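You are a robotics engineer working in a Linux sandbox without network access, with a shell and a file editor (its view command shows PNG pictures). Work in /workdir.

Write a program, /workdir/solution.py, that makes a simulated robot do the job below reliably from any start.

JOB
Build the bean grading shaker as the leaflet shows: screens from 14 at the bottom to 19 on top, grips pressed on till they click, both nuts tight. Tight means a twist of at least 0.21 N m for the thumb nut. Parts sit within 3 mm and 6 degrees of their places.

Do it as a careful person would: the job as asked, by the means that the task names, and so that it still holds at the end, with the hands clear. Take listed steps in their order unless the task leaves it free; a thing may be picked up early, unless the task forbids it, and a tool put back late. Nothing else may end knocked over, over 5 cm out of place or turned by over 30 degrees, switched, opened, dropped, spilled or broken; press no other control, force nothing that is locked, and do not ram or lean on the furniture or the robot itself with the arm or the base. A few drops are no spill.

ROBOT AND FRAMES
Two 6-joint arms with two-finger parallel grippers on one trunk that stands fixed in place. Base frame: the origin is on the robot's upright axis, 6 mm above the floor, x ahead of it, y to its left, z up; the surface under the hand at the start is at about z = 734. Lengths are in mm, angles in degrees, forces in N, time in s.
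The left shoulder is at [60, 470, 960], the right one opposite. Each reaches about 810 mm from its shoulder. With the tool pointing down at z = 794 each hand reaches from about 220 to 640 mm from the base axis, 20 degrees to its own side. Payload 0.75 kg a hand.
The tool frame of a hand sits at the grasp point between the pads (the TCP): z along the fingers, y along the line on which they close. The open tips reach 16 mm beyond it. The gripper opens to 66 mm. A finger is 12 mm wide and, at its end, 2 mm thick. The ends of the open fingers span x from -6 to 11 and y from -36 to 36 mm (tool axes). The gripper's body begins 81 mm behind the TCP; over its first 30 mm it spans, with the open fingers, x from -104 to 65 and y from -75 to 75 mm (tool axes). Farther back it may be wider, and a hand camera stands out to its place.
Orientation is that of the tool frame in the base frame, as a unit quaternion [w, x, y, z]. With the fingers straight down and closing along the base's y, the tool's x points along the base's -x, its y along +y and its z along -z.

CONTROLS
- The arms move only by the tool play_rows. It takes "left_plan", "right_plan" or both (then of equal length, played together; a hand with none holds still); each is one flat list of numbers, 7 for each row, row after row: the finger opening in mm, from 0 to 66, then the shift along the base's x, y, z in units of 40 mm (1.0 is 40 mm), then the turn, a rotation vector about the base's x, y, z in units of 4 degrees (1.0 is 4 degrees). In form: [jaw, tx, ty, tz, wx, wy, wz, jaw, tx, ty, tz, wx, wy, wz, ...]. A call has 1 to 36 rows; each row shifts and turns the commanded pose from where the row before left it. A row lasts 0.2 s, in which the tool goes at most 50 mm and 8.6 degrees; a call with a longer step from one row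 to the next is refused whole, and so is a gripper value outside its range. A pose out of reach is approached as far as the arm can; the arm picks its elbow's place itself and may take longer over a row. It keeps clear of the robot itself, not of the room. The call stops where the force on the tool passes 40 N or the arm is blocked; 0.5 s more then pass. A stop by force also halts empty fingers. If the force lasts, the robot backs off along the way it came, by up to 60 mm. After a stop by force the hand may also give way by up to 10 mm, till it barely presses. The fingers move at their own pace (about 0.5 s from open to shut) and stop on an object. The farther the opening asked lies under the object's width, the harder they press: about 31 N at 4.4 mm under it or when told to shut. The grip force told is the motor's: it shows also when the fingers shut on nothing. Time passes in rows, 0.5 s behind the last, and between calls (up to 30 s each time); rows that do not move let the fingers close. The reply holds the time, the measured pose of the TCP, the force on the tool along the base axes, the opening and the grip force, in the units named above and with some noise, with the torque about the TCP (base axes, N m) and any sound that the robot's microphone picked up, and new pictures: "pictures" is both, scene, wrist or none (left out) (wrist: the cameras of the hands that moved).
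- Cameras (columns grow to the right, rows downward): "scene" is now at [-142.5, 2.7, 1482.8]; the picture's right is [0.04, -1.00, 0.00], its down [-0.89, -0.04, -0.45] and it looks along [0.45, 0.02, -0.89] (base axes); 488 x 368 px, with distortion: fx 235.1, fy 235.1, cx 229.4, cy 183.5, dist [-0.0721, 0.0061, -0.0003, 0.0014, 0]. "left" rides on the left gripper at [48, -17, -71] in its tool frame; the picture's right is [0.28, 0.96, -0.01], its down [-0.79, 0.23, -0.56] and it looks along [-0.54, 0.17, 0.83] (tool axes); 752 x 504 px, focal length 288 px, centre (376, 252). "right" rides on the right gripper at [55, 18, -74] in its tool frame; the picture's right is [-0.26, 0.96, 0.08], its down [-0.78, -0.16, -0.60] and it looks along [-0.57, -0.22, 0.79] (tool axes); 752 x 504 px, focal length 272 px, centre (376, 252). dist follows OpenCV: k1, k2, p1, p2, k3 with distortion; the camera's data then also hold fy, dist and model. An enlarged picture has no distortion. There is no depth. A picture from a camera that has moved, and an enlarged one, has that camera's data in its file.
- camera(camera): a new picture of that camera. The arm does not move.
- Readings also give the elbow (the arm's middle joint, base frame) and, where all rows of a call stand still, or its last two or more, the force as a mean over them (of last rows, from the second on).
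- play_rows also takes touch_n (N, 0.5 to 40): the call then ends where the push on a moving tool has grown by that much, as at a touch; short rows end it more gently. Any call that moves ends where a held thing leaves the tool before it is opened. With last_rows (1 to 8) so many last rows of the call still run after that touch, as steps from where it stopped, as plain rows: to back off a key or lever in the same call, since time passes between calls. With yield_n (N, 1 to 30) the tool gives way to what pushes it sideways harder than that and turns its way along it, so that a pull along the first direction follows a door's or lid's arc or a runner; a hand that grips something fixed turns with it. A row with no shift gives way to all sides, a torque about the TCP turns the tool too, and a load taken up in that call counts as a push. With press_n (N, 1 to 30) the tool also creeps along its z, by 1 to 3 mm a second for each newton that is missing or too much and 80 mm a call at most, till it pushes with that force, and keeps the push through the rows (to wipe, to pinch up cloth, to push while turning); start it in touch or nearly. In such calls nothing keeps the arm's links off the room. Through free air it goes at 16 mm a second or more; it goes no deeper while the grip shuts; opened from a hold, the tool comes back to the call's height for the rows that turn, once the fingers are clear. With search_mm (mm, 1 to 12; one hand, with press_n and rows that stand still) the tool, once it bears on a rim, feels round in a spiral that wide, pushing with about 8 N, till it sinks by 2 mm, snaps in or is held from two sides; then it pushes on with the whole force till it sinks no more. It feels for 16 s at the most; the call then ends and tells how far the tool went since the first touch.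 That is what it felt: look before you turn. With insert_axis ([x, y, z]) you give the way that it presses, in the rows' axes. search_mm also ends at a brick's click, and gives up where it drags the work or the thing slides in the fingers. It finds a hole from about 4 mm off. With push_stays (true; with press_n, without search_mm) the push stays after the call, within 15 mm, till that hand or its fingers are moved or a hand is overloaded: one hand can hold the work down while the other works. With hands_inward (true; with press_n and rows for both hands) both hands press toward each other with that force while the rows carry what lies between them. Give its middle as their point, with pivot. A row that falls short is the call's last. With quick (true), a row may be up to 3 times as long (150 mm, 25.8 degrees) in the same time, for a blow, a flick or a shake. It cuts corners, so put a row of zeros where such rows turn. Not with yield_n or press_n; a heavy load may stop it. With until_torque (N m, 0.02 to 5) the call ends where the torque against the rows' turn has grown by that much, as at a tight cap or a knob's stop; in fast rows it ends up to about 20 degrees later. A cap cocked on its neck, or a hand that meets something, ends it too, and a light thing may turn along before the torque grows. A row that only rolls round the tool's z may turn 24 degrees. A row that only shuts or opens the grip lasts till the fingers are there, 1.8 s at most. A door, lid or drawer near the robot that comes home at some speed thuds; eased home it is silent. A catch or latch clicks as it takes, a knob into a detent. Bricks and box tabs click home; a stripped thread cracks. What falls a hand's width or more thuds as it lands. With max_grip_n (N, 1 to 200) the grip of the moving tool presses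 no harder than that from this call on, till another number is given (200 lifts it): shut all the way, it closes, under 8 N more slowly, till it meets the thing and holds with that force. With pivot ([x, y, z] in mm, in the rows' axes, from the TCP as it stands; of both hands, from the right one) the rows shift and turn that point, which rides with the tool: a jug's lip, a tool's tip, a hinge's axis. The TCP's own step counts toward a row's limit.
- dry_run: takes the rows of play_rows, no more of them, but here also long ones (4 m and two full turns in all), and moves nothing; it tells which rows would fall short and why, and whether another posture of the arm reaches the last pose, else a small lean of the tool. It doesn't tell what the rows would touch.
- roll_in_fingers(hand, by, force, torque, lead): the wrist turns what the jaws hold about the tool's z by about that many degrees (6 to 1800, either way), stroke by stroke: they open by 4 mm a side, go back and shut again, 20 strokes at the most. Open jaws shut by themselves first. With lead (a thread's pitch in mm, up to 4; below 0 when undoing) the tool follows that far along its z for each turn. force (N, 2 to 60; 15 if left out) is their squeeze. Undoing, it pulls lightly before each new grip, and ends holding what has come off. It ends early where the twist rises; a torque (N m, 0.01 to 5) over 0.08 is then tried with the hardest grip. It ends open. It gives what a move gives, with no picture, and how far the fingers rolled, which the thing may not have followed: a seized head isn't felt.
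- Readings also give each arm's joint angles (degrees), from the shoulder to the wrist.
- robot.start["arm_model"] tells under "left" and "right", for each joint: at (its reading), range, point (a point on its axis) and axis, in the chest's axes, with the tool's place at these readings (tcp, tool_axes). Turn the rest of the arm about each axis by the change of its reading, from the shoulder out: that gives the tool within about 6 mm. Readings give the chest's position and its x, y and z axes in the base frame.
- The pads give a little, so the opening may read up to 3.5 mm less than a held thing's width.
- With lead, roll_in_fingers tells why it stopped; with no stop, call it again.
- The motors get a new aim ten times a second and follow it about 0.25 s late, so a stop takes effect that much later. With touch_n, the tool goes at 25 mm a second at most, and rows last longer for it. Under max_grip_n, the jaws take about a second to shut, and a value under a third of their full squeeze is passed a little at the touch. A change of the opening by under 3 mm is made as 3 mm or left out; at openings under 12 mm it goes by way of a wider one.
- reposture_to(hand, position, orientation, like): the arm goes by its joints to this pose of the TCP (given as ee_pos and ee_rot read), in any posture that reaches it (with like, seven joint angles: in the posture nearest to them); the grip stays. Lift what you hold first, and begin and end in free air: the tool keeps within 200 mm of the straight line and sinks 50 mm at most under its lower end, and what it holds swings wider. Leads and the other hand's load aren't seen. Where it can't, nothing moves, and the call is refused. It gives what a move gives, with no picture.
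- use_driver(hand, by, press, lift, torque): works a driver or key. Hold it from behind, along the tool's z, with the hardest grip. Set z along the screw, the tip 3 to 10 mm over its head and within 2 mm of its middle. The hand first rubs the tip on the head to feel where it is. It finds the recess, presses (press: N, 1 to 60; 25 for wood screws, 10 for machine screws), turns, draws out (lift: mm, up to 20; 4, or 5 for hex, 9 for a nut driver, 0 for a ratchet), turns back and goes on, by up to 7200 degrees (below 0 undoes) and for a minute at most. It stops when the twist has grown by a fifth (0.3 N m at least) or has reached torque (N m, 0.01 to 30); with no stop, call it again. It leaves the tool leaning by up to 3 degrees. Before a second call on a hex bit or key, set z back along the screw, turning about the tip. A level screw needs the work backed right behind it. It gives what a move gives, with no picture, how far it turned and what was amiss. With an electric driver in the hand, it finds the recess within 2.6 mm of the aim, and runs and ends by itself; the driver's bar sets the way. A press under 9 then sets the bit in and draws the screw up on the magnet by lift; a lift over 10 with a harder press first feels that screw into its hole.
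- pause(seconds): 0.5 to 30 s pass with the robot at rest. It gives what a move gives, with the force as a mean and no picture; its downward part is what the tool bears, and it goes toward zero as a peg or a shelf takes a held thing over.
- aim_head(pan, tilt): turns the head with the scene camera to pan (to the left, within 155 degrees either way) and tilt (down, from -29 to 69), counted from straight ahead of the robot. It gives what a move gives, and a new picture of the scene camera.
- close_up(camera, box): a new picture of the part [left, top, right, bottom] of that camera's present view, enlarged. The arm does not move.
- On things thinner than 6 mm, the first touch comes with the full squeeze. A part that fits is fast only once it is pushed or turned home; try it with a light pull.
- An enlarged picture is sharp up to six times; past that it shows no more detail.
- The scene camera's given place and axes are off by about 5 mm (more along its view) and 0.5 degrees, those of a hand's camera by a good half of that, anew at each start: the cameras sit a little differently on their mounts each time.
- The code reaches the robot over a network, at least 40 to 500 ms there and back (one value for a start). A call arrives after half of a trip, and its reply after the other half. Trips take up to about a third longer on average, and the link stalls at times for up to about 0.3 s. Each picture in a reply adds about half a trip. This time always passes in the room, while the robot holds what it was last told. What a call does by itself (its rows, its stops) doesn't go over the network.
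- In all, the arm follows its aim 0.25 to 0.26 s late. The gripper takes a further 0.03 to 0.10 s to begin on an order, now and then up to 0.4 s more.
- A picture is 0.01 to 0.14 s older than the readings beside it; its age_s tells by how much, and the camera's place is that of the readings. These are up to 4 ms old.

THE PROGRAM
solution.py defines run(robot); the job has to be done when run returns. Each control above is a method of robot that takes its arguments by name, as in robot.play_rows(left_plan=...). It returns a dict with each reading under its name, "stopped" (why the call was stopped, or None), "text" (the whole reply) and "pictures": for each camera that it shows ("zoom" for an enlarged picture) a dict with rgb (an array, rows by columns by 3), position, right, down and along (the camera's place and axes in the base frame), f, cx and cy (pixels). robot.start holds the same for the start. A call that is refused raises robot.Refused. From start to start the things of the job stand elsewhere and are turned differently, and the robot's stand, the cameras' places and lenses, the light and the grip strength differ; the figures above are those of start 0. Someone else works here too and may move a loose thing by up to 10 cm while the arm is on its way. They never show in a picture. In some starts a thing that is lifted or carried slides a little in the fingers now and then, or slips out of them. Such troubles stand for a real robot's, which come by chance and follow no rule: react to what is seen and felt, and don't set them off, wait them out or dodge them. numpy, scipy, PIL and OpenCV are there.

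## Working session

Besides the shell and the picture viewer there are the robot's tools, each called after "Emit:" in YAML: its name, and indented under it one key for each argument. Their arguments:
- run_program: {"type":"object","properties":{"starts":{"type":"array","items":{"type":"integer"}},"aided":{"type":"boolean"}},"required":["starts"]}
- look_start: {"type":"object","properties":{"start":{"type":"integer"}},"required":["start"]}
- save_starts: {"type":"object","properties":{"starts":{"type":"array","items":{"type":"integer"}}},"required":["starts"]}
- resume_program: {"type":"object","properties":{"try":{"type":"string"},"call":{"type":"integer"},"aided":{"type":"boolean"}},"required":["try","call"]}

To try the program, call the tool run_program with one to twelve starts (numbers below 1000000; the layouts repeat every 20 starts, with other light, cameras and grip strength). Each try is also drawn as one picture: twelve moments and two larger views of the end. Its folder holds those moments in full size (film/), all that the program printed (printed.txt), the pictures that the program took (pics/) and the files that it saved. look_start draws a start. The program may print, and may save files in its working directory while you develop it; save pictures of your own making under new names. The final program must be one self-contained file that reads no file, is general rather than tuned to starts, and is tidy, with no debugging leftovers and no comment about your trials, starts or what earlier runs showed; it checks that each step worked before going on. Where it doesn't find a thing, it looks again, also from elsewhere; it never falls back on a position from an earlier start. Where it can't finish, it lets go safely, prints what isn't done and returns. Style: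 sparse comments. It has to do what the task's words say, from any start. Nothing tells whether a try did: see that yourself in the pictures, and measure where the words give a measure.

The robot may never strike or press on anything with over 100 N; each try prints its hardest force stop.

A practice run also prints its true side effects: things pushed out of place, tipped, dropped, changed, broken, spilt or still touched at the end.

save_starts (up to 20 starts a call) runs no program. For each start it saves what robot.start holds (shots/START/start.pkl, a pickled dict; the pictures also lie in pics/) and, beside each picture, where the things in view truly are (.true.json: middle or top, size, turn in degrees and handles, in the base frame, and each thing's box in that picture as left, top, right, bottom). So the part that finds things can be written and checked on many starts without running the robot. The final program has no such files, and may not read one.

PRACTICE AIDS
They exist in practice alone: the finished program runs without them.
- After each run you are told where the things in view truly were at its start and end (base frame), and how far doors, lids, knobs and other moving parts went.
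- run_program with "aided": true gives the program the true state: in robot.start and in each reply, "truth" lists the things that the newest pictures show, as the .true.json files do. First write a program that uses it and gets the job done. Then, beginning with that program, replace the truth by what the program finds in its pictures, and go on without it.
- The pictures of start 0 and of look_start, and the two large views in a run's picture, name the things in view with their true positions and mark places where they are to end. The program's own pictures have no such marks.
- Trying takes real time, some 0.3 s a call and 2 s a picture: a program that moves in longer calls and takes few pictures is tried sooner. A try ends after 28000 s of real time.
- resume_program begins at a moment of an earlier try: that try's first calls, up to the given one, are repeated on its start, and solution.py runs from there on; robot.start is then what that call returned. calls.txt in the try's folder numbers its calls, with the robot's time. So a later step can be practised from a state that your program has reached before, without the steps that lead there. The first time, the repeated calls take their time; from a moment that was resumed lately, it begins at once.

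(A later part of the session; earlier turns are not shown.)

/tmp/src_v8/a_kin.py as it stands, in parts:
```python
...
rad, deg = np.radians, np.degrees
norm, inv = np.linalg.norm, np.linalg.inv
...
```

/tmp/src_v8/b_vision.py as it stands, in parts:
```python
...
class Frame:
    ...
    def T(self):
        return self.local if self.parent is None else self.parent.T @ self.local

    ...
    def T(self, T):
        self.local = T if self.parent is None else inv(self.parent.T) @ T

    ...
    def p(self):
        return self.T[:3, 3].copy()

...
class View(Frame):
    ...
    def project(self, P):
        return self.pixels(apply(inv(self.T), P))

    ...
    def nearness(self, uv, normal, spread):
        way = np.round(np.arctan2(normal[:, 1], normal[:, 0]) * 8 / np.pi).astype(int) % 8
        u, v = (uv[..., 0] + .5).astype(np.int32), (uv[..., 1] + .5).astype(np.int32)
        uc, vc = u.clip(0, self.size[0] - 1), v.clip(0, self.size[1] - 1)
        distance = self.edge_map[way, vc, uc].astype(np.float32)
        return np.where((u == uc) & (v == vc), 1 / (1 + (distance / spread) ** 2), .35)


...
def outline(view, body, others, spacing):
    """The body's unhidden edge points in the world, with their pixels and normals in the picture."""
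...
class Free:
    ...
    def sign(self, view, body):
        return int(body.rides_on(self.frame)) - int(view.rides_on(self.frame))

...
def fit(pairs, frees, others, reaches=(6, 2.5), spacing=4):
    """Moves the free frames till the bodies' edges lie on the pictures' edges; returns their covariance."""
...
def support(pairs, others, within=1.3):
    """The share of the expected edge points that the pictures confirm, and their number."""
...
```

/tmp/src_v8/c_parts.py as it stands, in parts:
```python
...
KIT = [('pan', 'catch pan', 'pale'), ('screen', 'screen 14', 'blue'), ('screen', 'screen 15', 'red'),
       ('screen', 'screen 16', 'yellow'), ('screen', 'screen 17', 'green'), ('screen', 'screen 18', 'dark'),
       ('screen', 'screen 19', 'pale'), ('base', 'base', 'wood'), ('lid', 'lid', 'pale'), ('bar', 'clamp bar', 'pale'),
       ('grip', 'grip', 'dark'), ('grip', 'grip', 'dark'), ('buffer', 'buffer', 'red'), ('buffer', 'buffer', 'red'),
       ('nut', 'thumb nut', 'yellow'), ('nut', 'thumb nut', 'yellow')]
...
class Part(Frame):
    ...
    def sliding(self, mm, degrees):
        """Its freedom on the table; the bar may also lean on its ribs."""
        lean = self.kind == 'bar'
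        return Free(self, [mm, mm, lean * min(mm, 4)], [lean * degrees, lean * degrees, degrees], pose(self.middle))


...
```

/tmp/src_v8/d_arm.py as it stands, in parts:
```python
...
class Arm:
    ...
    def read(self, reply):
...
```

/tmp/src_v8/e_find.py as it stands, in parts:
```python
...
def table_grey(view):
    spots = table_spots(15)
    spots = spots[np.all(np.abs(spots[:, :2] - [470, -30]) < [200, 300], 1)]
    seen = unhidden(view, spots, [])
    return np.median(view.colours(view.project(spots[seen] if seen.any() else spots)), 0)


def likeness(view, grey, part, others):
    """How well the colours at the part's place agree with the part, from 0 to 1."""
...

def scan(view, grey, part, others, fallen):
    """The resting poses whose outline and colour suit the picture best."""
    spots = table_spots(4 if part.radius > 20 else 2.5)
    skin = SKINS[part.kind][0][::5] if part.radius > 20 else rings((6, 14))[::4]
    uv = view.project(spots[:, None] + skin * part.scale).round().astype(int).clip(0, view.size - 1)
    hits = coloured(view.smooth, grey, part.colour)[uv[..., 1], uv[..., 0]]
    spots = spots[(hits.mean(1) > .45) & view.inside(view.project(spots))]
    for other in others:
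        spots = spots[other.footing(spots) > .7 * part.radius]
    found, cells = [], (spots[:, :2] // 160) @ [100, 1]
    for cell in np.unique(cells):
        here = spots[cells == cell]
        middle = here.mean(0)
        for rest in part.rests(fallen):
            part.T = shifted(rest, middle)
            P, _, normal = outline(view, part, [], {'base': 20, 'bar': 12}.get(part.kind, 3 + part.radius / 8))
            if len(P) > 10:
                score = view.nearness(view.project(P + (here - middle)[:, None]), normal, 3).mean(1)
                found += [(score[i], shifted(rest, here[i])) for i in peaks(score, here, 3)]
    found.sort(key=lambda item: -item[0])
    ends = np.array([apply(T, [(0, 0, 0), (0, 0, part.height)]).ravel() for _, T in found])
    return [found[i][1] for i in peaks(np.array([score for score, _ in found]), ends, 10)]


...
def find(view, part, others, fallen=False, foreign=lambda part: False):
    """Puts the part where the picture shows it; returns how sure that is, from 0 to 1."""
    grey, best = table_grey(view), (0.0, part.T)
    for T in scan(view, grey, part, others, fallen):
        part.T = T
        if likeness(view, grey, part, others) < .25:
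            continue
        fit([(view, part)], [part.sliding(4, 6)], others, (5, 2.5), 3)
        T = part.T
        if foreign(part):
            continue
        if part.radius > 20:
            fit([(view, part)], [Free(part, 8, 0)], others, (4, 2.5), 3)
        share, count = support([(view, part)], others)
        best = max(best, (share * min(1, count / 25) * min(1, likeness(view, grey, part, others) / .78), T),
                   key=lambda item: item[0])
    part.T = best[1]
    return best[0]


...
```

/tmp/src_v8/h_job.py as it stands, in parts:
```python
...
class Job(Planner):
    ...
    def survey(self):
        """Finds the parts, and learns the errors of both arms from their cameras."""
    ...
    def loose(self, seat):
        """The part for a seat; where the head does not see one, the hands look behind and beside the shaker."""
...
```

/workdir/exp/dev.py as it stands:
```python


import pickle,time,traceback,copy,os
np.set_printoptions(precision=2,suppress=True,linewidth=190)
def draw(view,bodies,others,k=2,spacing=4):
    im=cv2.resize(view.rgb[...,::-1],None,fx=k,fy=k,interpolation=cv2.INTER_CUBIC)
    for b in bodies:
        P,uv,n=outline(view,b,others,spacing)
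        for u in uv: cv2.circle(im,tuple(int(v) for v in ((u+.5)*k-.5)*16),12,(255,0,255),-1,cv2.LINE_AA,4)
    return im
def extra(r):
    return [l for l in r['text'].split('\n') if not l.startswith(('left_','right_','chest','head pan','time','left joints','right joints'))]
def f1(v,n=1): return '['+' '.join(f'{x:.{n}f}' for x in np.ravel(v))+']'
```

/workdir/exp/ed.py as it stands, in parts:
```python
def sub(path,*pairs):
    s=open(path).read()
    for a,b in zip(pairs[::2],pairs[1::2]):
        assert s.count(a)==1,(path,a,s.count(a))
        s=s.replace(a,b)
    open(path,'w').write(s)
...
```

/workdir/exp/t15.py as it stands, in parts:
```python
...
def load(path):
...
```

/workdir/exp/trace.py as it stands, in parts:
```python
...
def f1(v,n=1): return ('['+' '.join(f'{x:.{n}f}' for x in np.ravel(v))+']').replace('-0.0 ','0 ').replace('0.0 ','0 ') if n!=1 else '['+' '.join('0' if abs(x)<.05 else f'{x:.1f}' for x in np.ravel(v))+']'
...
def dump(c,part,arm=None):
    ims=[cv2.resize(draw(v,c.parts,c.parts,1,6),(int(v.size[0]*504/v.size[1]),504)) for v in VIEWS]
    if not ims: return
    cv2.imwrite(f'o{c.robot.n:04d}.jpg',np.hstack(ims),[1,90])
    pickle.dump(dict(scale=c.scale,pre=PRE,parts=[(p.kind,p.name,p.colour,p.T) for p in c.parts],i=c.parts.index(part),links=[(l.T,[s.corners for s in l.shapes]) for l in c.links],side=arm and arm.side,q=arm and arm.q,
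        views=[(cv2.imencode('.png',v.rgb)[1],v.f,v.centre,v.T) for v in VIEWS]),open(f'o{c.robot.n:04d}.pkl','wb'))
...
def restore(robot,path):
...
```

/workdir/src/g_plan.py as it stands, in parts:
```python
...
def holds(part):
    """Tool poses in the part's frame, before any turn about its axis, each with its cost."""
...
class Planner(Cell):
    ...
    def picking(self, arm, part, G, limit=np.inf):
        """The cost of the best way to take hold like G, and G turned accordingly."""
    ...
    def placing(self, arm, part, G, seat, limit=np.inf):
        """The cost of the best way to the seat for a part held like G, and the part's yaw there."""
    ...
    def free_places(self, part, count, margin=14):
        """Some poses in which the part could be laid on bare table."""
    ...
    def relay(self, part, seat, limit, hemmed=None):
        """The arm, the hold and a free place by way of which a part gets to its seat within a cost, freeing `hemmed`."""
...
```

```bash
cd /workdir && cat > exp/t39.py <<'E'
exec(open('/workdir/exp/t34.py').read().split("if __name__")[0])
for f in sys.argv[1:]:
    c=restore(None,'/workdir/runs/'+f+'/step1.pkl'); seat=c.seats[1]; part=c.loose(seat)
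    print(f,f1(part.p),f1(part.T[:3,2],2),len(c.clutter))
    for a in c.arms:
        r=sorted([(round(c.picking(a,part,G)[0],1),round(c.placing(a,part,G,seat)[0],1),round(deg(np.arccos(-G[2,2]))*np.sign(-G[2,0]))) for k,G in holds(part)]); print(a.side,[tuple(map(float,x)) for x in r if x[0]<99])
    print('free',len(c.free_places(part,2000)), 'near clutter',cdist([part.middle],c.clutter).min())
    print('relay',c.relay(part,seat,27.5))
E
OPENBLAS_NUM_THREADS=1 python3 exp/t39.py 040_start63 031_start43 025_start23; python3 -c "
import cv2; im=cv2.imread('runs/040_start63/survey.jpg'); print(im.shape); cv2.imwrite('/tmp/m.jpg',im)"
```

```text
040_start63 [727.4 -236.8 787.0] [0.00 -0.00 -1.00] 11003
left []
right []
free 317 near clutter 46.16713625789508
relay None
031_start43 [270.7 -352.2 750.7] [-0.09 0.99 0.10] 12146
left []
right [(0.0, 4.3, -56.0), (0.0, 4.9, 60.0), (0.0, 5.9, 64.0), (0.0, 6.9, 72.0), (0.0, inf, -80.0), (0.0, inf, -72.0), (0.0, inf, -64.0), (0.0, inf, 80.0), (0.2, 2.6, 56.0), (0.3, inf, -112.0), (0.3, inf, -88.0), (0.3, inf, 88.0), (0.3, inf, 112.0), (0.4, inf, -120.0), (0.4, inf, -104.0), (0.4, inf, 104.0), (0.4, inf, 120.0), (0.5, inf, -96.0), (0.5, inf, 96.0), (1.1, 1.1, -48.0), (1.3, inf, -128.0), (1.3, inf, 128.0), (2.4, 1.0, 52.0), (3.3, 0.2, -44.0), (3.6, 0.1, 44.0), (3.6, 0.4, 48.0), (3.6, 2.3, 40.0), (4.2, inf, 136.0), (5.8, 0.1, -40.0), (6.3, 2.1, -32.0)]
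free 368 near clutter 399.58600439092857
relay (<__main__.Arm object at 0x7f22647fda70>, array([[-0.  ,  1.  ,  0.  , -0.  ],
       [ 0.17,  0.  , -0.98,  9.41],
       [-0.98,  0.  , -0.17, 39.2 ],
       [ 0.  ,  0.  ,  0.  ,  1.  ]]), array([[  -0.63,    0.08,   -0.77,  316.95],
       [  -0.78,   -0.07,    0.63, -307.41],
       [   0.  ,    0.99,    0.1 ,  750.67],
       [   0.  ,    0.  ,    0.  ,    1.  ]]))
025_start23 [273.9 -365.9 750.6] [-0.08 0.99 0.10] 6502
left []
right [(0.0, 3.6, -56.0), (0.0, 3.7, 60.0), (0.0, 4.3, 64.0), (0.0, 5.2, 72.0), (0.0, inf, -80.0), (0.0, inf, -72.0), (0.0, inf, -64.0), (0.0, inf, 80.0), (0.2, inf, 88.0), (0.3, 3.1, 56.0), (0.3, inf, -112.0), (0.3, inf, -88.0), (0.3, inf, 112.0), (0.4, inf, -104.0), (0.4, inf, 96.0), (0.4, inf, 104.0), (0.4, inf, 120.0), (0.5, inf, -120.0), (0.5, inf, -96.0), (1.3, inf, -128.0), (1.3, inf, 128.0), (1.6, 1.2, -48.0), (2.3, 1.6, 52.0), (3.4, 0.1, 44.0), (3.4, 0.7, 48.0), (3.4, 2.3, 40.0), (3.7, 0.3, -44.0), (4.4, inf, 136.0), (5.0, 0.1, -40.0), (5.1, 2.6, -32.0)]
free 379 near clutter 396.18361197235805
relay (<__main__.Arm object at 0x7f22647fd940>, array([[-0.  ,  1.  ,  0.  , -0.  ],
       [ 0.17,  0.  , -0.98,  9.41],
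       [-0.98,  0.  , -0.17, 39.2 ],
       [ 0.  ,  0.  ,  0.  ,  1.  ]]), array([[  -0.95,    0.03,   -0.3 ,  291.36],
       [  -0.3 ,   -0.1 ,    0.95, -357.17],
       [   0.  ,    0.99,    0.1 ,  750.61],
       [   0.  ,    0.  ,    0.  ,    1.  ]]))
(717, 1459, 3)
```

View /tmp/m.jpg

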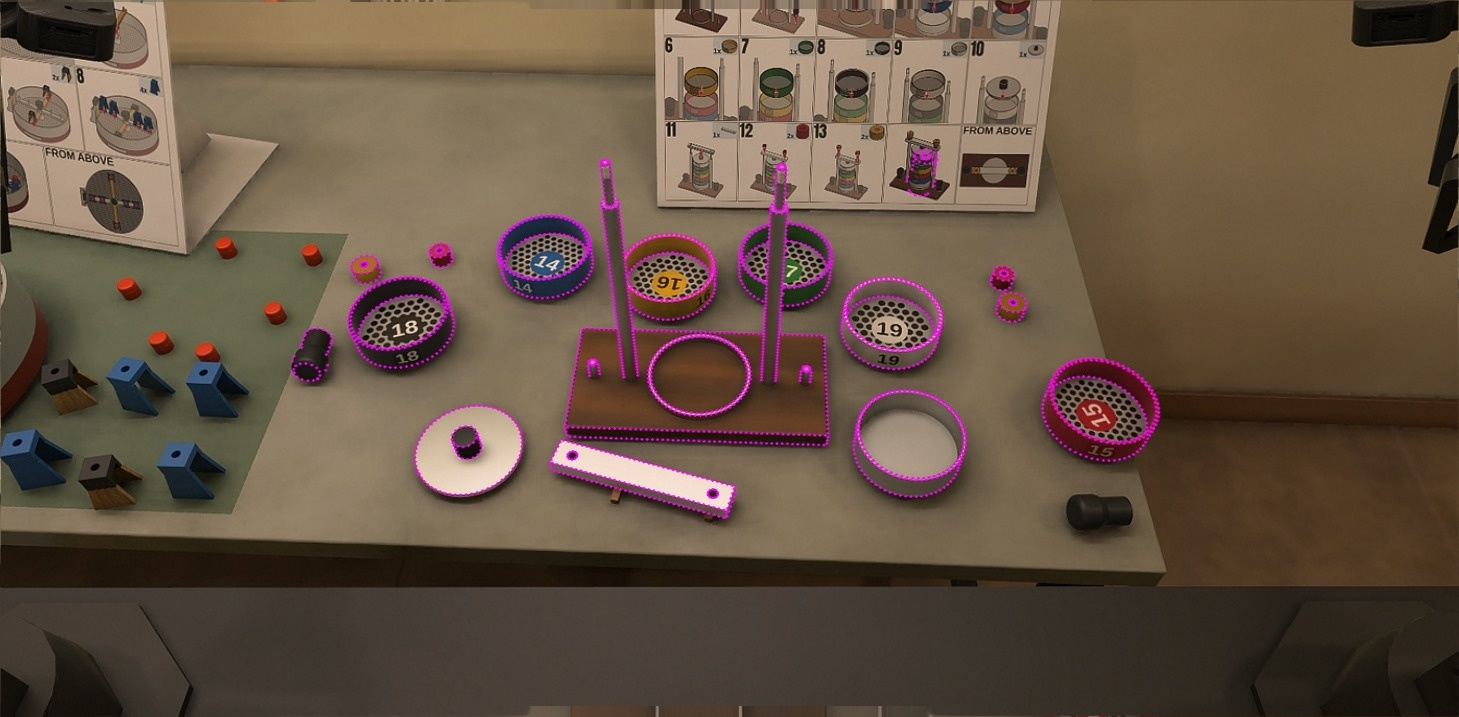

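```bash
cd /workdir && ls runs/040_start63/pics | head -60 | tr '\n' ' '; cat runs/040_start63/pics/$(ls runs/040_start63/pics | grep json | sed -n 6p); head -40 runs/040_start63/calls.txt | awk '{printf "%s:%s ",$1,$4}'; cat > exp/t40.py <<'E'
exec(open('/workdir/exp/t34.py').read().split("if __name__")[0])
c=restore(None,'/workdir/runs/040_start63/step0.pkl'); view=c.first[0]
gs=[p for p in c.parts if p.kind=='grip']; others=[p for p in c.parts if p.kind!='grip']; part=Part(*KIT[10],c.scale,np.eye(4)); grey=table_grey(view)
for T in scan(view,grey,part,others,False):
    part.T=T; l0=likeness(view,grey,part,others); fit([(view, part)], [part.sliding(4, 6)], others, (5, 2.5), 3)
    print(f1(part.middle,0),f1(part.T[:3,2]),f'{l0:.2f} {likeness(view,grey,part,others):.2f}',support([(view,part)],others))
E
OPENBLAS_NUM_THREADS=1 python3 exp/t40.py
```

```text
000_left.json 000_left.png 000_right.json 000_right.png 000_scene.json 000_scene.png 007_scene.json 007_scene.png 008_zoom.json 008_zoom.png 009_zoom.json 009_zoom.png 010_zoom.json 010_zoom.png 011_zoom.json 011_zoom.png 012_zoom.json 012_zoom.png 013_zoom.json 013_zoom.png 014_left.json 014_left.png 017_left.json 017_left.png 020_left.json 020_left.png 022_left.json 022_left.png 025_left.json 025_left.png 028_left.json 028_left.png 030_right.json 030_right.png 033_right.json 033_right.png 036_right.json 036_right.png 038_right.json 038_right.png 041_right.json 041_right.png 044_right.json 044_right.png 048_left.json 048_left.png 050_left.json 050_left.png 061_left.json 061_left.png 063_left.json 063_left.png 070_left.json 070_left.png 073_left.json 073_left.png 075_left.json 075_left.png 083_left.json 083_left.png {"position": [-127.7, -0.2, 1499.5], "right": [-0.0017, -1.0, 0.0], "down": [-0.7657, 0.0013, -0.6432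], "along": [0.6432, -0.0011, -0.7657], "f": 909.5, "cx": 236.8, "cy": 309.7, "age_s": 0.014}1:reposture_to 2:play_rows 3:reposture_to 4:play_rows 5:aim_head 6:close_up 7:close_up 8:close_up 9:close_up 10:close_up 11:close_up 12:camera 13:play_rows 14:camera 15:play_rows 16:camera 17:play_rows 18:camera 19:play_rows 20:camera 21:play_rows 22:camera 23:play_rows 24:camera 25:play_rows 26:camera 27:play_rows 28:camera 29:play_rows 30:camera 31:play_rows 32:camera 33:play_rows 34:camera 35:play_rows 36:play_rows 37:camera 38:play_rows 39:camera 40:play_rows [745 -235 763] [0.0 -0.0 -1.0] 0.62 0.60 (np.float64(0.7586206896551724), 58)
[747 -242 753] [-1.0 0.3 0.1] 0.42 0.43 (np.float64(0.8936170212765957), 47)
[738 -237 763] [0.0 0.0 1.0] 0.37 0.37 (np.float64(0.8269230769230769), 52)
[464 406 753] [-1.0 -0.1 0.1] 0.91 0.92 (np.float64(0.8833333333333333), 60)
[750 -240 753] [1.0 -0.3 0.1] 0.31 0.35 (np.float64(0.8392857142857143), 56)
[556 367 763] [-0.0 0.0 -1.0] 0.00 0.00 (np.float64(0.92), 50)
[762 -243 753] [-1.0 0.2 0.1] 0.31 0.28 (np.float64(0.7446808510638298), 47)
[286 -331 753] [-0.1 1.0 0.1] 0.89 0.96 (np.float64(0.8333333333333334), 72)
[728 -237 763] [-0.0 -0.0 -1.0] 0.62 0.56 (np.float64(0.8103448275862069), 58)
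[728 -218 753] [-0.0 -1.0 0.1] 0.52 0.52 (np.float64(0.7384615384615385), 65)
```

```bash
cd /workdir && cat > exp/t41.py <<'E'
exec(open('/workdir/exp/t34.py').read().split("if __name__")[0])
def chance(view,part,others):
    P,uv,n=outline(view,part,others,3)
    return view.nearness(uv,n[:,::-1]*[1,-1],3).mean() if len(P) else 0
rows=[]
fs={f.split('start')[1].split('/')[0]:f for f in sorted(glob.glob('/workdir/runs/0[234]*_start*/step0.pkl'))}
for st,f in list(fs.items())[int(sys.argv[1])::2]:
    c=restore(None,f)
    if c.first is None: continue
    view=c.first[0]; grey=table_grey(view)
    for row in dict.fromkeys(KIT):
        if row[0] not in('grip','nut','buffer','bar','lid'): continue
        mine=[p for p in c.parts if p.name==row[1]]; others=[p for p in c.parts if p.name!=row[1]]; part=Part(*row,c.scale,np.eye(4))
        for k,T in enumerate(scan(view,grey,part,others,True)):
            part.T=T
            if likeness(view,grey,part,others)<.25: continue
            fit([(view, part)], [part.sliding(4, 6)], others, (5, 2.5), 3); sh,n=support([(view,part)],others)
            d=[norm(p.middle-part.middle) for p in mine]+[99]
            rows.append((st,row[0],k,int(np.argmin(d)) if min(d)<45 else -1,sh*min(1,n/25),likeness(view,grey,part,others),chance(view,part,others),part.middle))
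pickle.dump(rows,open(f'/tmp/r{sys.argv[1]}.pkl','wb'))
E
cat > exp/t42.py <<'E'
import pickle,numpy as np
R=sum([pickle.load(open(f'/tmp/r{i}.pkl','rb')) for i in (0,1)],[])
sc=lambda r:r[4]*min(1,r[5]/.78)
fm=lambda r:f'{r[0]}#{r[2]}({r[7][0]:.0f},{r[7][1]:.0f}) {sc(r):.2f}={r[4]:.2f}/{r[5]:.2f}/{r[6]:.2f}'
for kind in ('grip','nut','buffer','bar','lid'):
    true={}
    for r in R:
        if r[1]==kind and r[3]>=0 and sc(r)>sc(true.get((r[0],r[3]),[0]*7)): true[r[0],r[3]]=r
    T=list(true.values()); F=sorted([r for r in R if r[1]==kind and r[3]<0],key=lambda r:-sc(r))
    print(kind,len(T)); print(' worst',*map(fm,sorted(T,key=sc)[:4])); print(' like',*map(fm,sorted(T,key=lambda r:r[5])[:3])); print(' rank',*map(fm,sorted(T,key=lambda r:-r[2])[:4])); print(' chance',*map(fm,sorted(T,key=lambda r:-r[6])[:4])); print(' false',*map(fm,F[:8]))
E
export OPENBLAS_NUM_THREADS=1; time (python3 exp/t41.py 0 & python3 exp/t41.py 1; wait); python3 exp/t42.py
```

```text
grip 59
 worst 63#0(745,-235) 0.58=0.76/0.60/0.43 28#1(427,351) 0.78=0.78/0.88/0.11 49#0(285,242) 0.79=0.79/0.89/0.28 52#1(504,-418) 0.80=0.80/0.92/0.20
 like 63#0(745,-235) 0.58=0.76/0.60/0.43 35#0(297,418) 0.83=0.99/0.65/0.25 75#0(319,413) 0.83=0.99/0.65/0.27
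 rank 34#6(319,405) 0.85=0.85/0.85/0.15 23#6(272,-342) 0.87=0.87/0.96/0.17 64#6(332,171) 0.85=0.85/0.91/0.15 30#4(355,446) 0.85=0.85/0.91/0.26
 chance 63#0(745,-235) 0.58=0.76/0.60/0.43 39#0(462,350) 0.93=0.93/0.92/0.32 49#1(514,-282) 0.82=0.82/0.96/0.29 38#1(386,305) 0.96=0.96/0.88/0.29
 false 63#7(286,-331) 0.83=0.83/0.96/0.16 31#1(729,519) 0.82=0.82/0.81/0.39 31#9(715,535) 0.81=0.81/0.92/0.45 30#3(709,-238) 0.77=0.84/0.71/0.42 36#4(731,-253) 0.75=0.84/0.69/0.47 31#8(714,512) 0.74=0.74/0.81/0.34 22#7(714,-172) 0.73=0.83/0.69/0.44 22#2(732,-170) 0.73=0.80/0.71/0.47
nut 60
 worst 31#1(593,-342) 0.92=0.92/1.00/0.23 34#0(688,-159) 0.96=0.96/0.92/0.20 60#1(562,-490) 0.96=0.96/1.00/0.19 25#1(488,-371) 0.96=0.96/0.95/0.17
 like 34#1(520,419) 1.00=1.00/0.89/0.16 30#1(687,421) 1.00=1.00/0.89/0.28 44#1(631,199) 1.00=1.00/0.89/0.19
 rank 22#1(579,405) 1.00=1.00/0.92/0.18 34#1(520,419) 1.00=1.00/0.89/0.16 24#1(624,207) 1.00=1.00/0.92/0.18 28#1(701,290) 0.98=0.98/1.00/0.21
 chance 49#1(680,-334) 0.98=0.98/1.00/0.29 30#1(687,421) 1.00=1.00/0.89/0.28 70#1(703,417) 1.00=1.00/0.92/0.28 54#1(689,-169) 0.98=0.98/0.95/0.26
 false 49#5(233,-315) 0.81=0.81/1.00/0.18 31#4(433,481) 0.81=0.84/0.76/0.40 52#2(326,491) 0.80=0.80/0.78/0.31 40#5(587,490) 0.80=0.81/0.77/0.44 49#7(251,-332) 0.77=0.77/0.84/0.24 29#8(225,-299) 0.73=0.80/0.71/0.24 49#2(262,-342) 0.73=0.73/0.92/0.31 29#4(258,-327) 0.72=0.80/0.70/0.23
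buffer 60
 worst 70#0(689,207) 0.98=0.98/0.97/0.29 30#0(674,212) 0.98=0.98/0.97/0.27 25#1(628,106) 0.98=0.98/0.94/0.29 54#1(644,428) 0.98=0.98/0.95/0.24
 like 22#1(606,325) 1.00=1.00/0.86/0.25 36#1(613,284) 1.00=1.00/0.89/0.29 23#1(601,292) 1.00=1.00/0.89/0.24
 rank 22#1(606,325) 1.00=1.00/0.86/0.25 34#1(654,-181) 1.00=1.00/1.00/0.26 24#1(563,206) 1.00=1.00/1.00/0.21 28#1(386,86) 1.00=1.00/0.92/0.17
 chance 45#0(633,101) 1.00=1.00/0.97/0.31 29#1(487,313) 1.00=1.00/0.91/0.31 49#1(498,298) 1.00=1.00/1.00/0.30 36#1(613,284) 1.00=1.00/0.89/0.29
 false 52#6(537,412) 1.00=1.00/0.81/0.26 43#2(505,469) 1.00=1.00/1.00/0.25 70#7(562,444) 0.97=0.97/1.00/0.31 30#4(645,491) 0.97=0.97/1.00/0.34 39#7(671,478) 0.97=0.97/1.00/0.32 40#3(740,455) 0.95=0.95/0.81/0.31 60#6(735,461) 0.95=0.95/1.00/0.25 63#3(524,462) 0.95=0.95/1.00/0.26
bar 30
 worst 33#5(301,-101) 0.85=0.85/1.00/0.14 37#0(325,-187) 0.94=0.94/1.00/0.17 24#0(346,-112) 0.95=0.95/1.00/0.17 64#0(340,-121) 0.95=0.95/1.00/0.15
 like 22#3(287,27) 0.98=0.98/1.00/0.15 34#0(317,45) 0.99=0.99/1.00/0.12 24#0(346,-112) 0.95=0.95/1.00/0.17
 rank 25#8(296,-10) 0.99=0.99/1.00/0.13 33#5(301,-101) 0.85=0.85/1.00/0.14 45#5(300,-12) 0.99=0.99/1.00/0.13 46#4(349,-1) 0.99=0.99/1.00/0.16
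 chance 30#0(319,4) 0.99=0.99/1.00/0.18 38#0(356,15) 0.99=0.99/1.00/0.18 52#0(386,-38) 1.00=1.00/1.00/0.17 24#0(346,-112) 0.95=0.95/1.00/0.17
 false 49#4(578,-152) 1.00=1.00/1.00/0.13 49#7(612,-160) 1.00=1.00/1.00/0.19 36#2(493,117) 1.00=1.00/1.00/0.01 32#1(585,-140) 1.00=1.00/0.88/0.09 33#0(515,-8) 1.00=1.00/1.00/0.13 33#2(530,-8) 1.00=1.00/1.00/0.01 33#4(568,-7) 1.00=1.00/1.00/0.01 32#5(685,-160) 0.95=0.95/1.00/0.34
lid 30
 worst 32#0(452,-293) 0.86=0.86/1.00/0.04 33#0(372,-318) 0.96=0.96/1.00/0.04 25#0(427,208) 0.99=0.99/1.00/0.04 37#0(344,-346) 0.99=0.99/1.00/0.03
 like 22#0(319,286) 1.00=1.00/1.00/0.04 34#0(323,265) 1.00=1.00/1.00/0.03 24#0(392,85) 0.99=0.99/1.00/0.05
 rank 22#0(319,286) 1.00=1.00/1.00/0.04 34#0(323,265) 1.00=1.00/1.00/0.03 24#0(392,85) 0.99=0.99/1.00/0.05 28#0(359,221) 1.00=1.00/1.00/0.05
 chance 44#0(399,78) 0.99=0.99/1.00/0.07 64#0(386,75) 1.00=1.00/1.00/0.06 39#0(407,229) 1.00=1.00/1.00/0.05 60#0(401,95) 0.99=0.99/1.00/0.05
 false 45#1(711,-73) 0.72=0.72/1.00/0.32 75#6(732,55) 0.69=0.69/1.00/0.29 25#4(720,20) 0.68=0.68/1.00/0.29 54#3(762,-9) 0.68=0.68/0.88/0.36 25#7(707,-67) 0.68=0.68/1.00/0.32 25#1(696,-155) 0.68=0.68/1.00/0.31 45#2(699,-161) 0.67=0.67/1.00/0.32 36#2(737,-72) 0.66=0.66/1.00/0.35
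real	5m21.116s
user	10m30.601s
sys	0m0.991s
```

```bash
cd /workdir && cat > /tmp/p.py <<'E'
exec(open('exp/ed.py').read())
sub('src/e_find.py','''                score = view.nearness(view.project(P + (here - middle)[:, None]), normal, 3).mean(1)
''','''                uv = view.project(P + (here - middle)[:, None])
                score = view.nearness(uv, normal, 3).mean(1) - .6 * busyness(view, uv, normal)
''','''def scan(view''','''def busyness(view, uv, normal):
    """How near an outline is to edges that run across it; on print, any outline finds edges by chance."""
    return view.nearness(uv, normal[:, ::-1] * [1, -1], 3).sum(-1) / max(1, len(normal))


def scan(view''','''        best = max(best, (share * min(1, count / 25) * min(1, likeness(view, grey, part, others) / .78), T),
                   key=lambda item: item[0])
''','''        share *= min(1, count / (130 if part.kind == 'bar' else 25)) * min(1, likeness(view, grey, part, others) / .78)
        share -= 1.5 * max(0, busyness(view, *outline(view, part, others, 3)[1:]) - .3)
        best = max(best, (share, T), key=lambda item: item[0])
''','ends, 10)]','ends, 14)]')
s=open('exp/t41.py').read()
s=s.replace("        if row[0] not in('grip','nut','buffer','bar','lid'): continue\n","").replace("sh*min(1,n/25)","sh*min(1,n/(130 if row[0]=='bar' else 25))").replace("part.middle))\npickle","part.middle,n,part.T[2,2]))\npickle").replace("scan(view,grey,part,others,True)","scan(view,grey,part,others,row[0]=='bar')[:3 if part.radius>20 else 99]").replace("(st,row[0],k,int(np.argmin(d))","(st,row[0],k,int(np.argmin(d))+KIT.index(row)")
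open('exp/t41.py','w').write(s)
s=open('exp/t42.py').read()
s=s.replace("r[5]/.78)","r[5]/.78)-1.5*max(0,r[6]-.3)").replace("'lid')","'lid','screen','pan','base')").replace("{r[6]:.2f}'","{r[6]:.2f}'+(f' n{r[8]} {r[9]:.0f}' if r[1]=='bar' else '')").replace("print(' like',*map(fm,sorted(T,key=lambda r:r[5])[:3])); ","").replace("[:4]","[:3]").replace("F[:8]","F[:4]")
open('exp/t42.py','w').write(s)
E
python3 /tmp/p.py; export OPENBLAS_NUM_THREADS=1; (python3 exp/t41.py 0 & python3 exp/t41.py 1; wait); python3 exp/t42.py
```

```text
grip 60
 worst 63#5(728,-217) 0.53=0.74/0.56/0.30 28#1(427,351) 0.78=0.78/0.88/0.11 49#0(285,242) 0.79=0.79/0.89/0.28
 rank 63#5(728,-217) 0.53=0.74/0.56/0.30 29#2(508,-266) 0.84=0.84/0.93/0.25 22#1(305,430) 0.82=0.82/0.92/0.22
 chance 39#1(462,350) 0.90=0.93/0.92/0.32 63#5(728,-217) 0.53=0.74/0.56/0.30 49#1(514,-282) 0.82=0.82/0.96/0.29
 false 63#1(286,-331) 0.83=0.83/0.96/0.16 31#10(713,512) 0.70=0.74/0.81/0.32 31#5(729,519) 0.69=0.82/0.81/0.39 31#11(701,522) 0.64=0.67/0.87/0.32
nut 60
 worst 31#1(593,-342) 0.92=0.92/1.00/0.23 34#1(688,-159) 0.96=0.96/0.92/0.20 60#1(562,-490) 0.96=0.96/1.00/0.19
 rank 22#1(621,-296) 0.98=0.98/1.00/0.22 34#1(688,-159) 0.96=0.96/0.92/0.20 24#1(629,-406) 1.00=1.00/0.95/0.20
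 chance 49#1(680,-334) 0.98=0.98/1.00/0.29 30#1(687,421) 1.00=1.00/0.89/0.28 70#1(703,417) 1.00=1.00/0.92/0.28
 false 31#9(429,482) 0.55=0.74/0.65/0.35 52#6(318,511) 0.54=0.55/0.76/0.25 36#5(717,-311) 0.48=0.74/0.57/0.33 23#4(314,528) 0.48=0.57/0.75/0.35
buffer 60
 worst 70#0(689,207) 0.98=0.98/0.97/0.29 30#0(674,212) 0.98=0.98/0.97/0.27 25#1(628,106) 0.98=0.98/0.94/0.29
 rank 22#1(606,325) 1.00=1.00/0.86/0.25 34#1(654,-181) 1.00=1.00/1.00/0.26 24#1(555,-417) 1.00=1.00/1.00/0.26
 chance 45#1(633,101) 0.98=1.00/0.97/0.31 29#1(487,313) 0.99=1.00/0.91/0.31 49#1(498,298) 1.00=1.00/1.00/0.30
 false 29#9(770,-252) 0.38=0.57/0.65/0.36 31#13(359,-238) 0.37=0.58/0.50/0.17 49#12(435,-184) 0.36=0.52/0.53/0.08 38#12(407,-116) 0.33=0.52/0.50/0.10
bar 30
 worst 33#3(301,-101) 0.85=0.85/1.00/0.14 n239 1 37#1(325,-187) 0.94=0.94/1.00/0.17 n224 1 24#0(346,-112) 0.95=0.95/1.00/0.17 n236 1
 rank 32#6(377,-40) 1.00=1.00/1.00/0.16 n209 1 46#6(349,-1) 0.99=0.99/1.00/0.16 n220 1 25#5(296,-10) 0.99=0.99/1.00/0.13 n215 1
 chance 30#0(319,4) 0.99=0.99/1.00/0.18 n227 1 38#0(356,15) 0.99=0.99/1.00/0.18 n227 1 52#0(386,-38) 1.00=1.00/1.00/0.17 n209 1
 false 38#3(750,61) 0.87=0.87/1.00/0.23 n165 -0 38#1(762,63) 0.84=0.84/1.00/0.21 n175 -0 29#8(779,73) 0.82=0.82/1.00/0.15 n176 -0 49#9(778,54) 0.82=0.82/1.00/0.14 n176 -0
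lid 30
 worst 32#0(452,-293) 0.86=0.86/1.00/0.04 33#0(372,-318) 0.96=0.96/1.00/0.04 25#0(427,208) 0.99=0.99/1.00/0.04
 rank 22#0(319,286) 1.00=1.00/1.00/0.04 34#0(323,265) 1.00=1.00/1.00/0.03 24#0(392,85) 0.99=0.99/1.00/0.05
 chance 44#0(399,78) 0.99=0.99/1.00/0.07 64#0(386,75) 1.00=1.00/1.00/0.06 39#0(407,229) 1.00=1.00/1.00/0.05
 false 45#2(711,-73) 0.69=0.72/1.00/0.32 25#1(696,-155) 0.66=0.68/1.00/0.31 75#2(734,-35) 0.66=0.66/0.91/0.27 60#2(754,-67) 0.65=0.65/0.98/0.29
screen 180
 worst 60#0(485,230) 0.71=0.71/0.90/0.15 64#0(453,226) 0.72=0.72/0.96/0.17 26#0(623,-52) 0.72=0.72/0.90/0.21
 rank 22#0(558,240) 0.85=0.85/0.94/0.17 22#0(489,-311) 0.85=0.85/0.96/0.16 22#0(547,125) 0.93=0.93/0.95/0.22
 chance 36#0(604,-38) 0.86=0.86/0.98/0.27 39#0(593,-153) 0.82=0.82/0.88/0.27 75#0(615,7) 0.86=0.86/0.86/0.27
 false 30#2(686,-321) 0.57=0.57/0.93/0.14 36#2(675,-336) 0.54=0.58/0.72/0.13 70#2(697,-328) 0.54=0.54/0.96/0.14 39#2(696,-290) 0.53=0.53/0.80/0.14
pan 30
 worst 28#0(330,-97) 0.85=0.85/0.88/0.04 29#0(311,151) 0.86=0.86/1.00/0.05 32#0(358,105) 0.87=0.87/1.00/0.07
 rank 22#0(319,-232) 0.89=0.89/1.00/0.02 34#0(392,-129) 0.91=0.91/1.00/0.02 24#0(319,-311) 0.98=0.98/1.00/0.02
 chance 70#0(333,-153) 0.95=0.95/1.00/0.07 32#0(358,105) 0.87=0.87/1.00/0.07 44#0(326,-316) 0.92=0.92/0.86/0.07
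 false 26#2(761,60) 0.50=0.50/1.00/0.28
base 30
 worst 70#0(436,38) 0.88=0.88/0.97/0.21 37#0(429,-112) 0.89=0.89/0.97/0.16 30#0(424,42) 0.89=0.89/0.99/0.20
 rank 22#0(408,33) 0.90=0.90/0.97/0.21 34#0(454,97) 0.89=0.89/0.93/0.20 24#0(439,-124) 0.90=0.90/0.99/0.21
 chance 39#0(467,-56) 0.94=0.94/1.00/0.24 38#0(470,-10) 0.92=0.92/1.00/0.23 60#0(455,-102) 0.90=0.90/1.00/0.22
 false
```

```bash
cd /workdir && sed -n '/STEP 14/,$p' runs/040_start75/log.txt | grep -E "stroke|TROUBLE|SWEEP| see " | sed -E 's/ see [0-9.]+ tool.*base/ b/; s/ SEAT \[(.*) (.*) ([^ ]*)\] \[[^]]*\] (\[[^]]*\]).*/ h\3 \4/; s/  stroke//' | tr '\n' ' ' | sed 's/#[0-9]* b/b/g; s/#/\n#/g' | cut -c1-150
```

```text
b [-0.1 -0.1] [418 -73 748] yaw 77.0 tilt 0 b [-0.2 0.2] [418 -73 748] yaw 77.0 tilt 0 b [0.1 -0.1] [417 -74 801] yaw 78.0 tilt 0 b [0.6 0.1] h34.2 [4
#924 SWEEP l 40 12 b [0.3 -0.3] h9.4 [436 19 1019] b [-0.4 0] h8.2 [436 19 1019] 
#937 1 wary [0] 0.02 [-1 -1]~[-0.7 0.7] b [0 0.2] h7.7 [436 19 1018] 
#946 1 wary [0] -0.09 [-1 -1]~[-0.7 0.7] b [-0.4 0] h7.3 [433 18 1018] 
#954 1 wary [-0.3] 0.05 [-1 -1]~[-0.8 0.6] b [-0.3 -0.1] h6.9 [432 18 1018] 
#962 1 wary [0] -0.10 [-1 0]~[-0.8 0.6] b [0 0] h6.6 [432 18 1017] 
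#968 1 wary [0] -0.02 [-1 0]~[-0.8 0.6] b [0 0] h6.2 [432 18 1017] 
#975 1 wary [-0.3] -0.02 [-1 0]~[-0.7 0.6] b [-0.1 0] h5.8 [432 18 1017] 
#981 1 wary [0] -0.05 [-1 0]~[-0.7 0.6] b [-0.2 -0.2] h5.5 [431 17 1016] 
#988 1 wary [0] -0.10 [-1 0]~[-0.7 0.6] b [-0.1 0] h5.1 [431 17 1016] 
#996 1 wary [0] -0.08 [-1 0]~[-0.7 0.5] b [-0.1 -0.1] h4.7 [431 17 1016] 
#1003 1 wary [0] -0.02 [-1 0]~[-0.8 0.5] b [0.1 0.1] h4.3 [431 17 1015] 
#1009 1 wary [0] -0.03 [-1 0]~[-0.8 0.5] b [0 -0.1] h4.1 [431 17 1015] 
#1017 1 wary [0] 0.05 [-1 0]~[-0.8 0.5] b [-0.1 0] h3.7 [430 17 1014] 
#1024 1 wary [-0.3] -0.12 [-1 -1]~[-0.8 0.5] b [0 0.1] h3.2 [430 17 1014] 
#1031 1 wary [0] -0.07 [-1 -1]~[-0.8 0.4] b [-0.1 0.1] h2.9 [430 17 1014] 
#1043 6 wary [0 0 0 0 0 0] 0.13 [-1 -1]~[-0.7 0.4] b [-0.5 -0.2] h2.6 [428 17 1013] 
#1056 6 wary [0 0 0 0 0 0] 0.05 [-1 0]~[-0.8 0.4] b [0 0] h2.3 [428 17 1013] 
#1069 6 wary [0 0 0 0 0 0] 0.06 [-1 0]~[-0.7 0.4] b [-0.2 0] h1.9 [427 17 1013] 
#1075 TROUBLE stopped in row 1 (left hand): the held thing left the tool; the comman <play<follow<stroke<screw<mount 
#1085 SWEEP l 32 11 b [0.7 0.1] h2.5 [425 7 1013] b [-0.1 0] h2.1 [425 7 1013] 
#1100 5 wary [0 0 0 -0.4] 0.00 [-3 0]~[-2.7 1.0] b [0 0] h1.7 [425 7 1012] 
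#1112 4 TEST [0 0 0 -0.3] -0.02 [-3 0]~[-2.8 1.1] b [0.1 0] h1.8 [425 7 1012] 
#1123 5 wary [0 0 0 0 -0.3] -0.05 [-3 0]~[-2.9 1.1] b [-0.2 -0.2] h1.4 [425 7 1012] 
#1134 4 TEST [0 0 0 0] -0.02 [-3 0]~[-2.9 1.0] b [-0.1 0] h1.4 [424 7 1012] 
#1146 5 wary [0 0 0 0 0] -0.09 [-3 -1]~[-2.9 1.0] b [-0.5 0] h1.2 [422 6 1012] 
#1157 5 wary [0 0 0 0 0] -0.07 [-3 0]~[-2.8 1.1] b [-0.2 -0.1] h1.0 [422 6 1011] 
#1169 5 wary [0 0 0 0 0] 0.04 [-3 0]~[-2.9 1.0] b [-0.1 0] h0.6 [421 6 1011] 
#1177 5 wary [0 -0.4] 0.03 [-3 -1]~[-2.9 1.0] b [-0.2 -0.3] h0.4 [421 6 1011] 
#1189 4 TEST [0 0.4 0.3 0] 0.42 [-3 -1]~[-2.9 0.9] b [0 0.2] h0.5 [421 6 1011] 
#1199 5 wary [0 0.3] 0.21 [-3 -1]~[-2.9 1.0] b [-0.1 -0.1] h0.5 [421 6 1011] 
#1212 4 TEST [-0.3 -0.4 0.7 0] 0.40 [-3 -1]~[-2.9 0.9] b [0 0] h0.5 [421 6 1011] 
#1225 4 TEST [-0.4 0.4 0.3 -0.3] 0.41 [-3 -1]~[-3.0 0.8] 
```

```bash
cd /workdir && awk -F'[# ]' '$2>=1062 && $2<=1086' runs/040_start75/log.txt | cut -c1-260; echo; awk -F'[# ]' '$2>=1112 && $2<=1134' runs/031_start32/log.txt | cut -c1-260; sed -n 1069,1078p runs/040_start75/calls.txt | tr '\n' ' '; ls runs/040_start75/*10[6-9]*.jpg
```

```text
#1062  push 4 miss [0.2 0.1 -0.4][0 -0.1 0.2] F [11 -18 6] t6 0.06 w 24.8
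#1063  push 4 miss [-0.3 0.3 -0.4][0.2 0.1 0.1] F [12 -19 6] t6 -0.15 w 24.8
#1064  push 4 miss [-0.5 0.2 -1.0][0.2 0.1 -0.1] F [8 -9 10] t6 -0.07 w 24.8
#1065  push 4 miss [-0.6 0.1 -0.9][0.2 0 -0.1] F [-12 10 -0] t6 -0.12 w 24.8
#1066  push 4 miss [-0.3 -0.1 -0.9][0.2 0 -0.2] F [-13 11 -0] t6 -0.04 w 24.8
#1067  push 4 miss [-0.4 -0.1 -1.0][0.1 0 0.2] F [-15 10 -0] t6 0.05 w 24.8
#1069  stroke 6 wary [0 0 0 0 0 0] 0.06 [-1 0]~[-0.7 0.4]
#1070 see 0.99 tool [0.4 0.2 0.2][0 0 0.1] part [0 0 -0.3][0.1 -0.2 0] base [-0.2 0] SEAT [0 0 1.9] [-0.2 -0.1] [427 17 1013] yaw -92.0 tilt 0
#1071  shut 25.9 8.7
#1072  shut 25.2 32.0
#1073  push 4 miss [-0.4 0.5 -0.1][-0.1 0.1 -0.1] F [9 -16 5] t6 0.03 w 25.2
#1074  push 4 miss [-0.2 0.5 -0.1][0.2 0.3 0.2] F [11 -18 6] t6 0.00 w 25.2
#1075 NOTE play_rows ['stopped in row 1 (left hand): the held thing left the tool; the commanded pose is now the measured one'] [0.0, [416.3, 20.1, 1038.7]]
#1075 TROUBLE stopped in row 1 (left hand): the held thing left the tool; the comman <play<follow<stroke<screw<mount
#1076  shut 0.0 23.5
#1085   base [-16.8 -12.7 0] 0.90
#1085 REVIEW gone [] new [] base [-16.8 -12.7 0]
#1085 SWEEP l 32 11

#1112  shut 25.6 8.7
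#1113  shut 25.0 31.6
#1114  push 4 miss [-0.3 0.7 -0.5][-0.1 0.1 0.4] F [-16 -7 0] t6 0.05 w 25.0
#1116  stroke 1 wary [0] 0.05 [2 2]~[2.3 3.0]
#1117 see 0.99 tool [0.2 -0.1 0][-0.1 -0.1 0] part [-0.1 -0.1 -0.4][-0.2 0 0] base [-0.1 0.1] SEAT [-0.1 -0.1 1.7] [0 0.2] [547 -280 1013] yaw -33.0 tilt 0
#1118  shut 26.0 5.8
#1119  shut 25.2 32.4
#1120  push 4 miss [-0.5 -0.2 -0.7][0 0.3 0.3] F [19 6 8] t6 0.03 w 25.2
#1121  push 4 miss [-0.7 0 -0.8][-0.2 0.3 0.5] F [19 6 8] t6 0.01 w 25.2
#1122  push 4 miss [-0.8 0.2 -0.8][0 0 0.2] F [16 6 8] t6 -0.02 w 25.2
#1123 NOTE play_rows ['stopped in row 7 (right hand): the held thing left the tool; the commanded pose is now the measured one'] [25.0, [548.3, -282.2, 1023.0]]
#1123 TROUBLE stopped in row 7 (right hand): the held thing left the tool; the comma <play<follow<stroke<screw<mount
#1133   base [0.1 0 0] 0.96
#1133 SWEEP r 16 15
1069 1985.6 s play_rows 1070 1985.8 s camera 1071 1990.0 s play_rows 1072 1991.2 s play_rows 1073 1993.3 s play_rows 1074 1995.5 s play_rows 1075 1996.7 s play_rows 1076 1997.9 s play_rows 1077 1998.9 s reposture_to 1078 2000.6 s play_rows runs/040_start75/o1088.jpg
runs/040_start75/r1085.jpg
```

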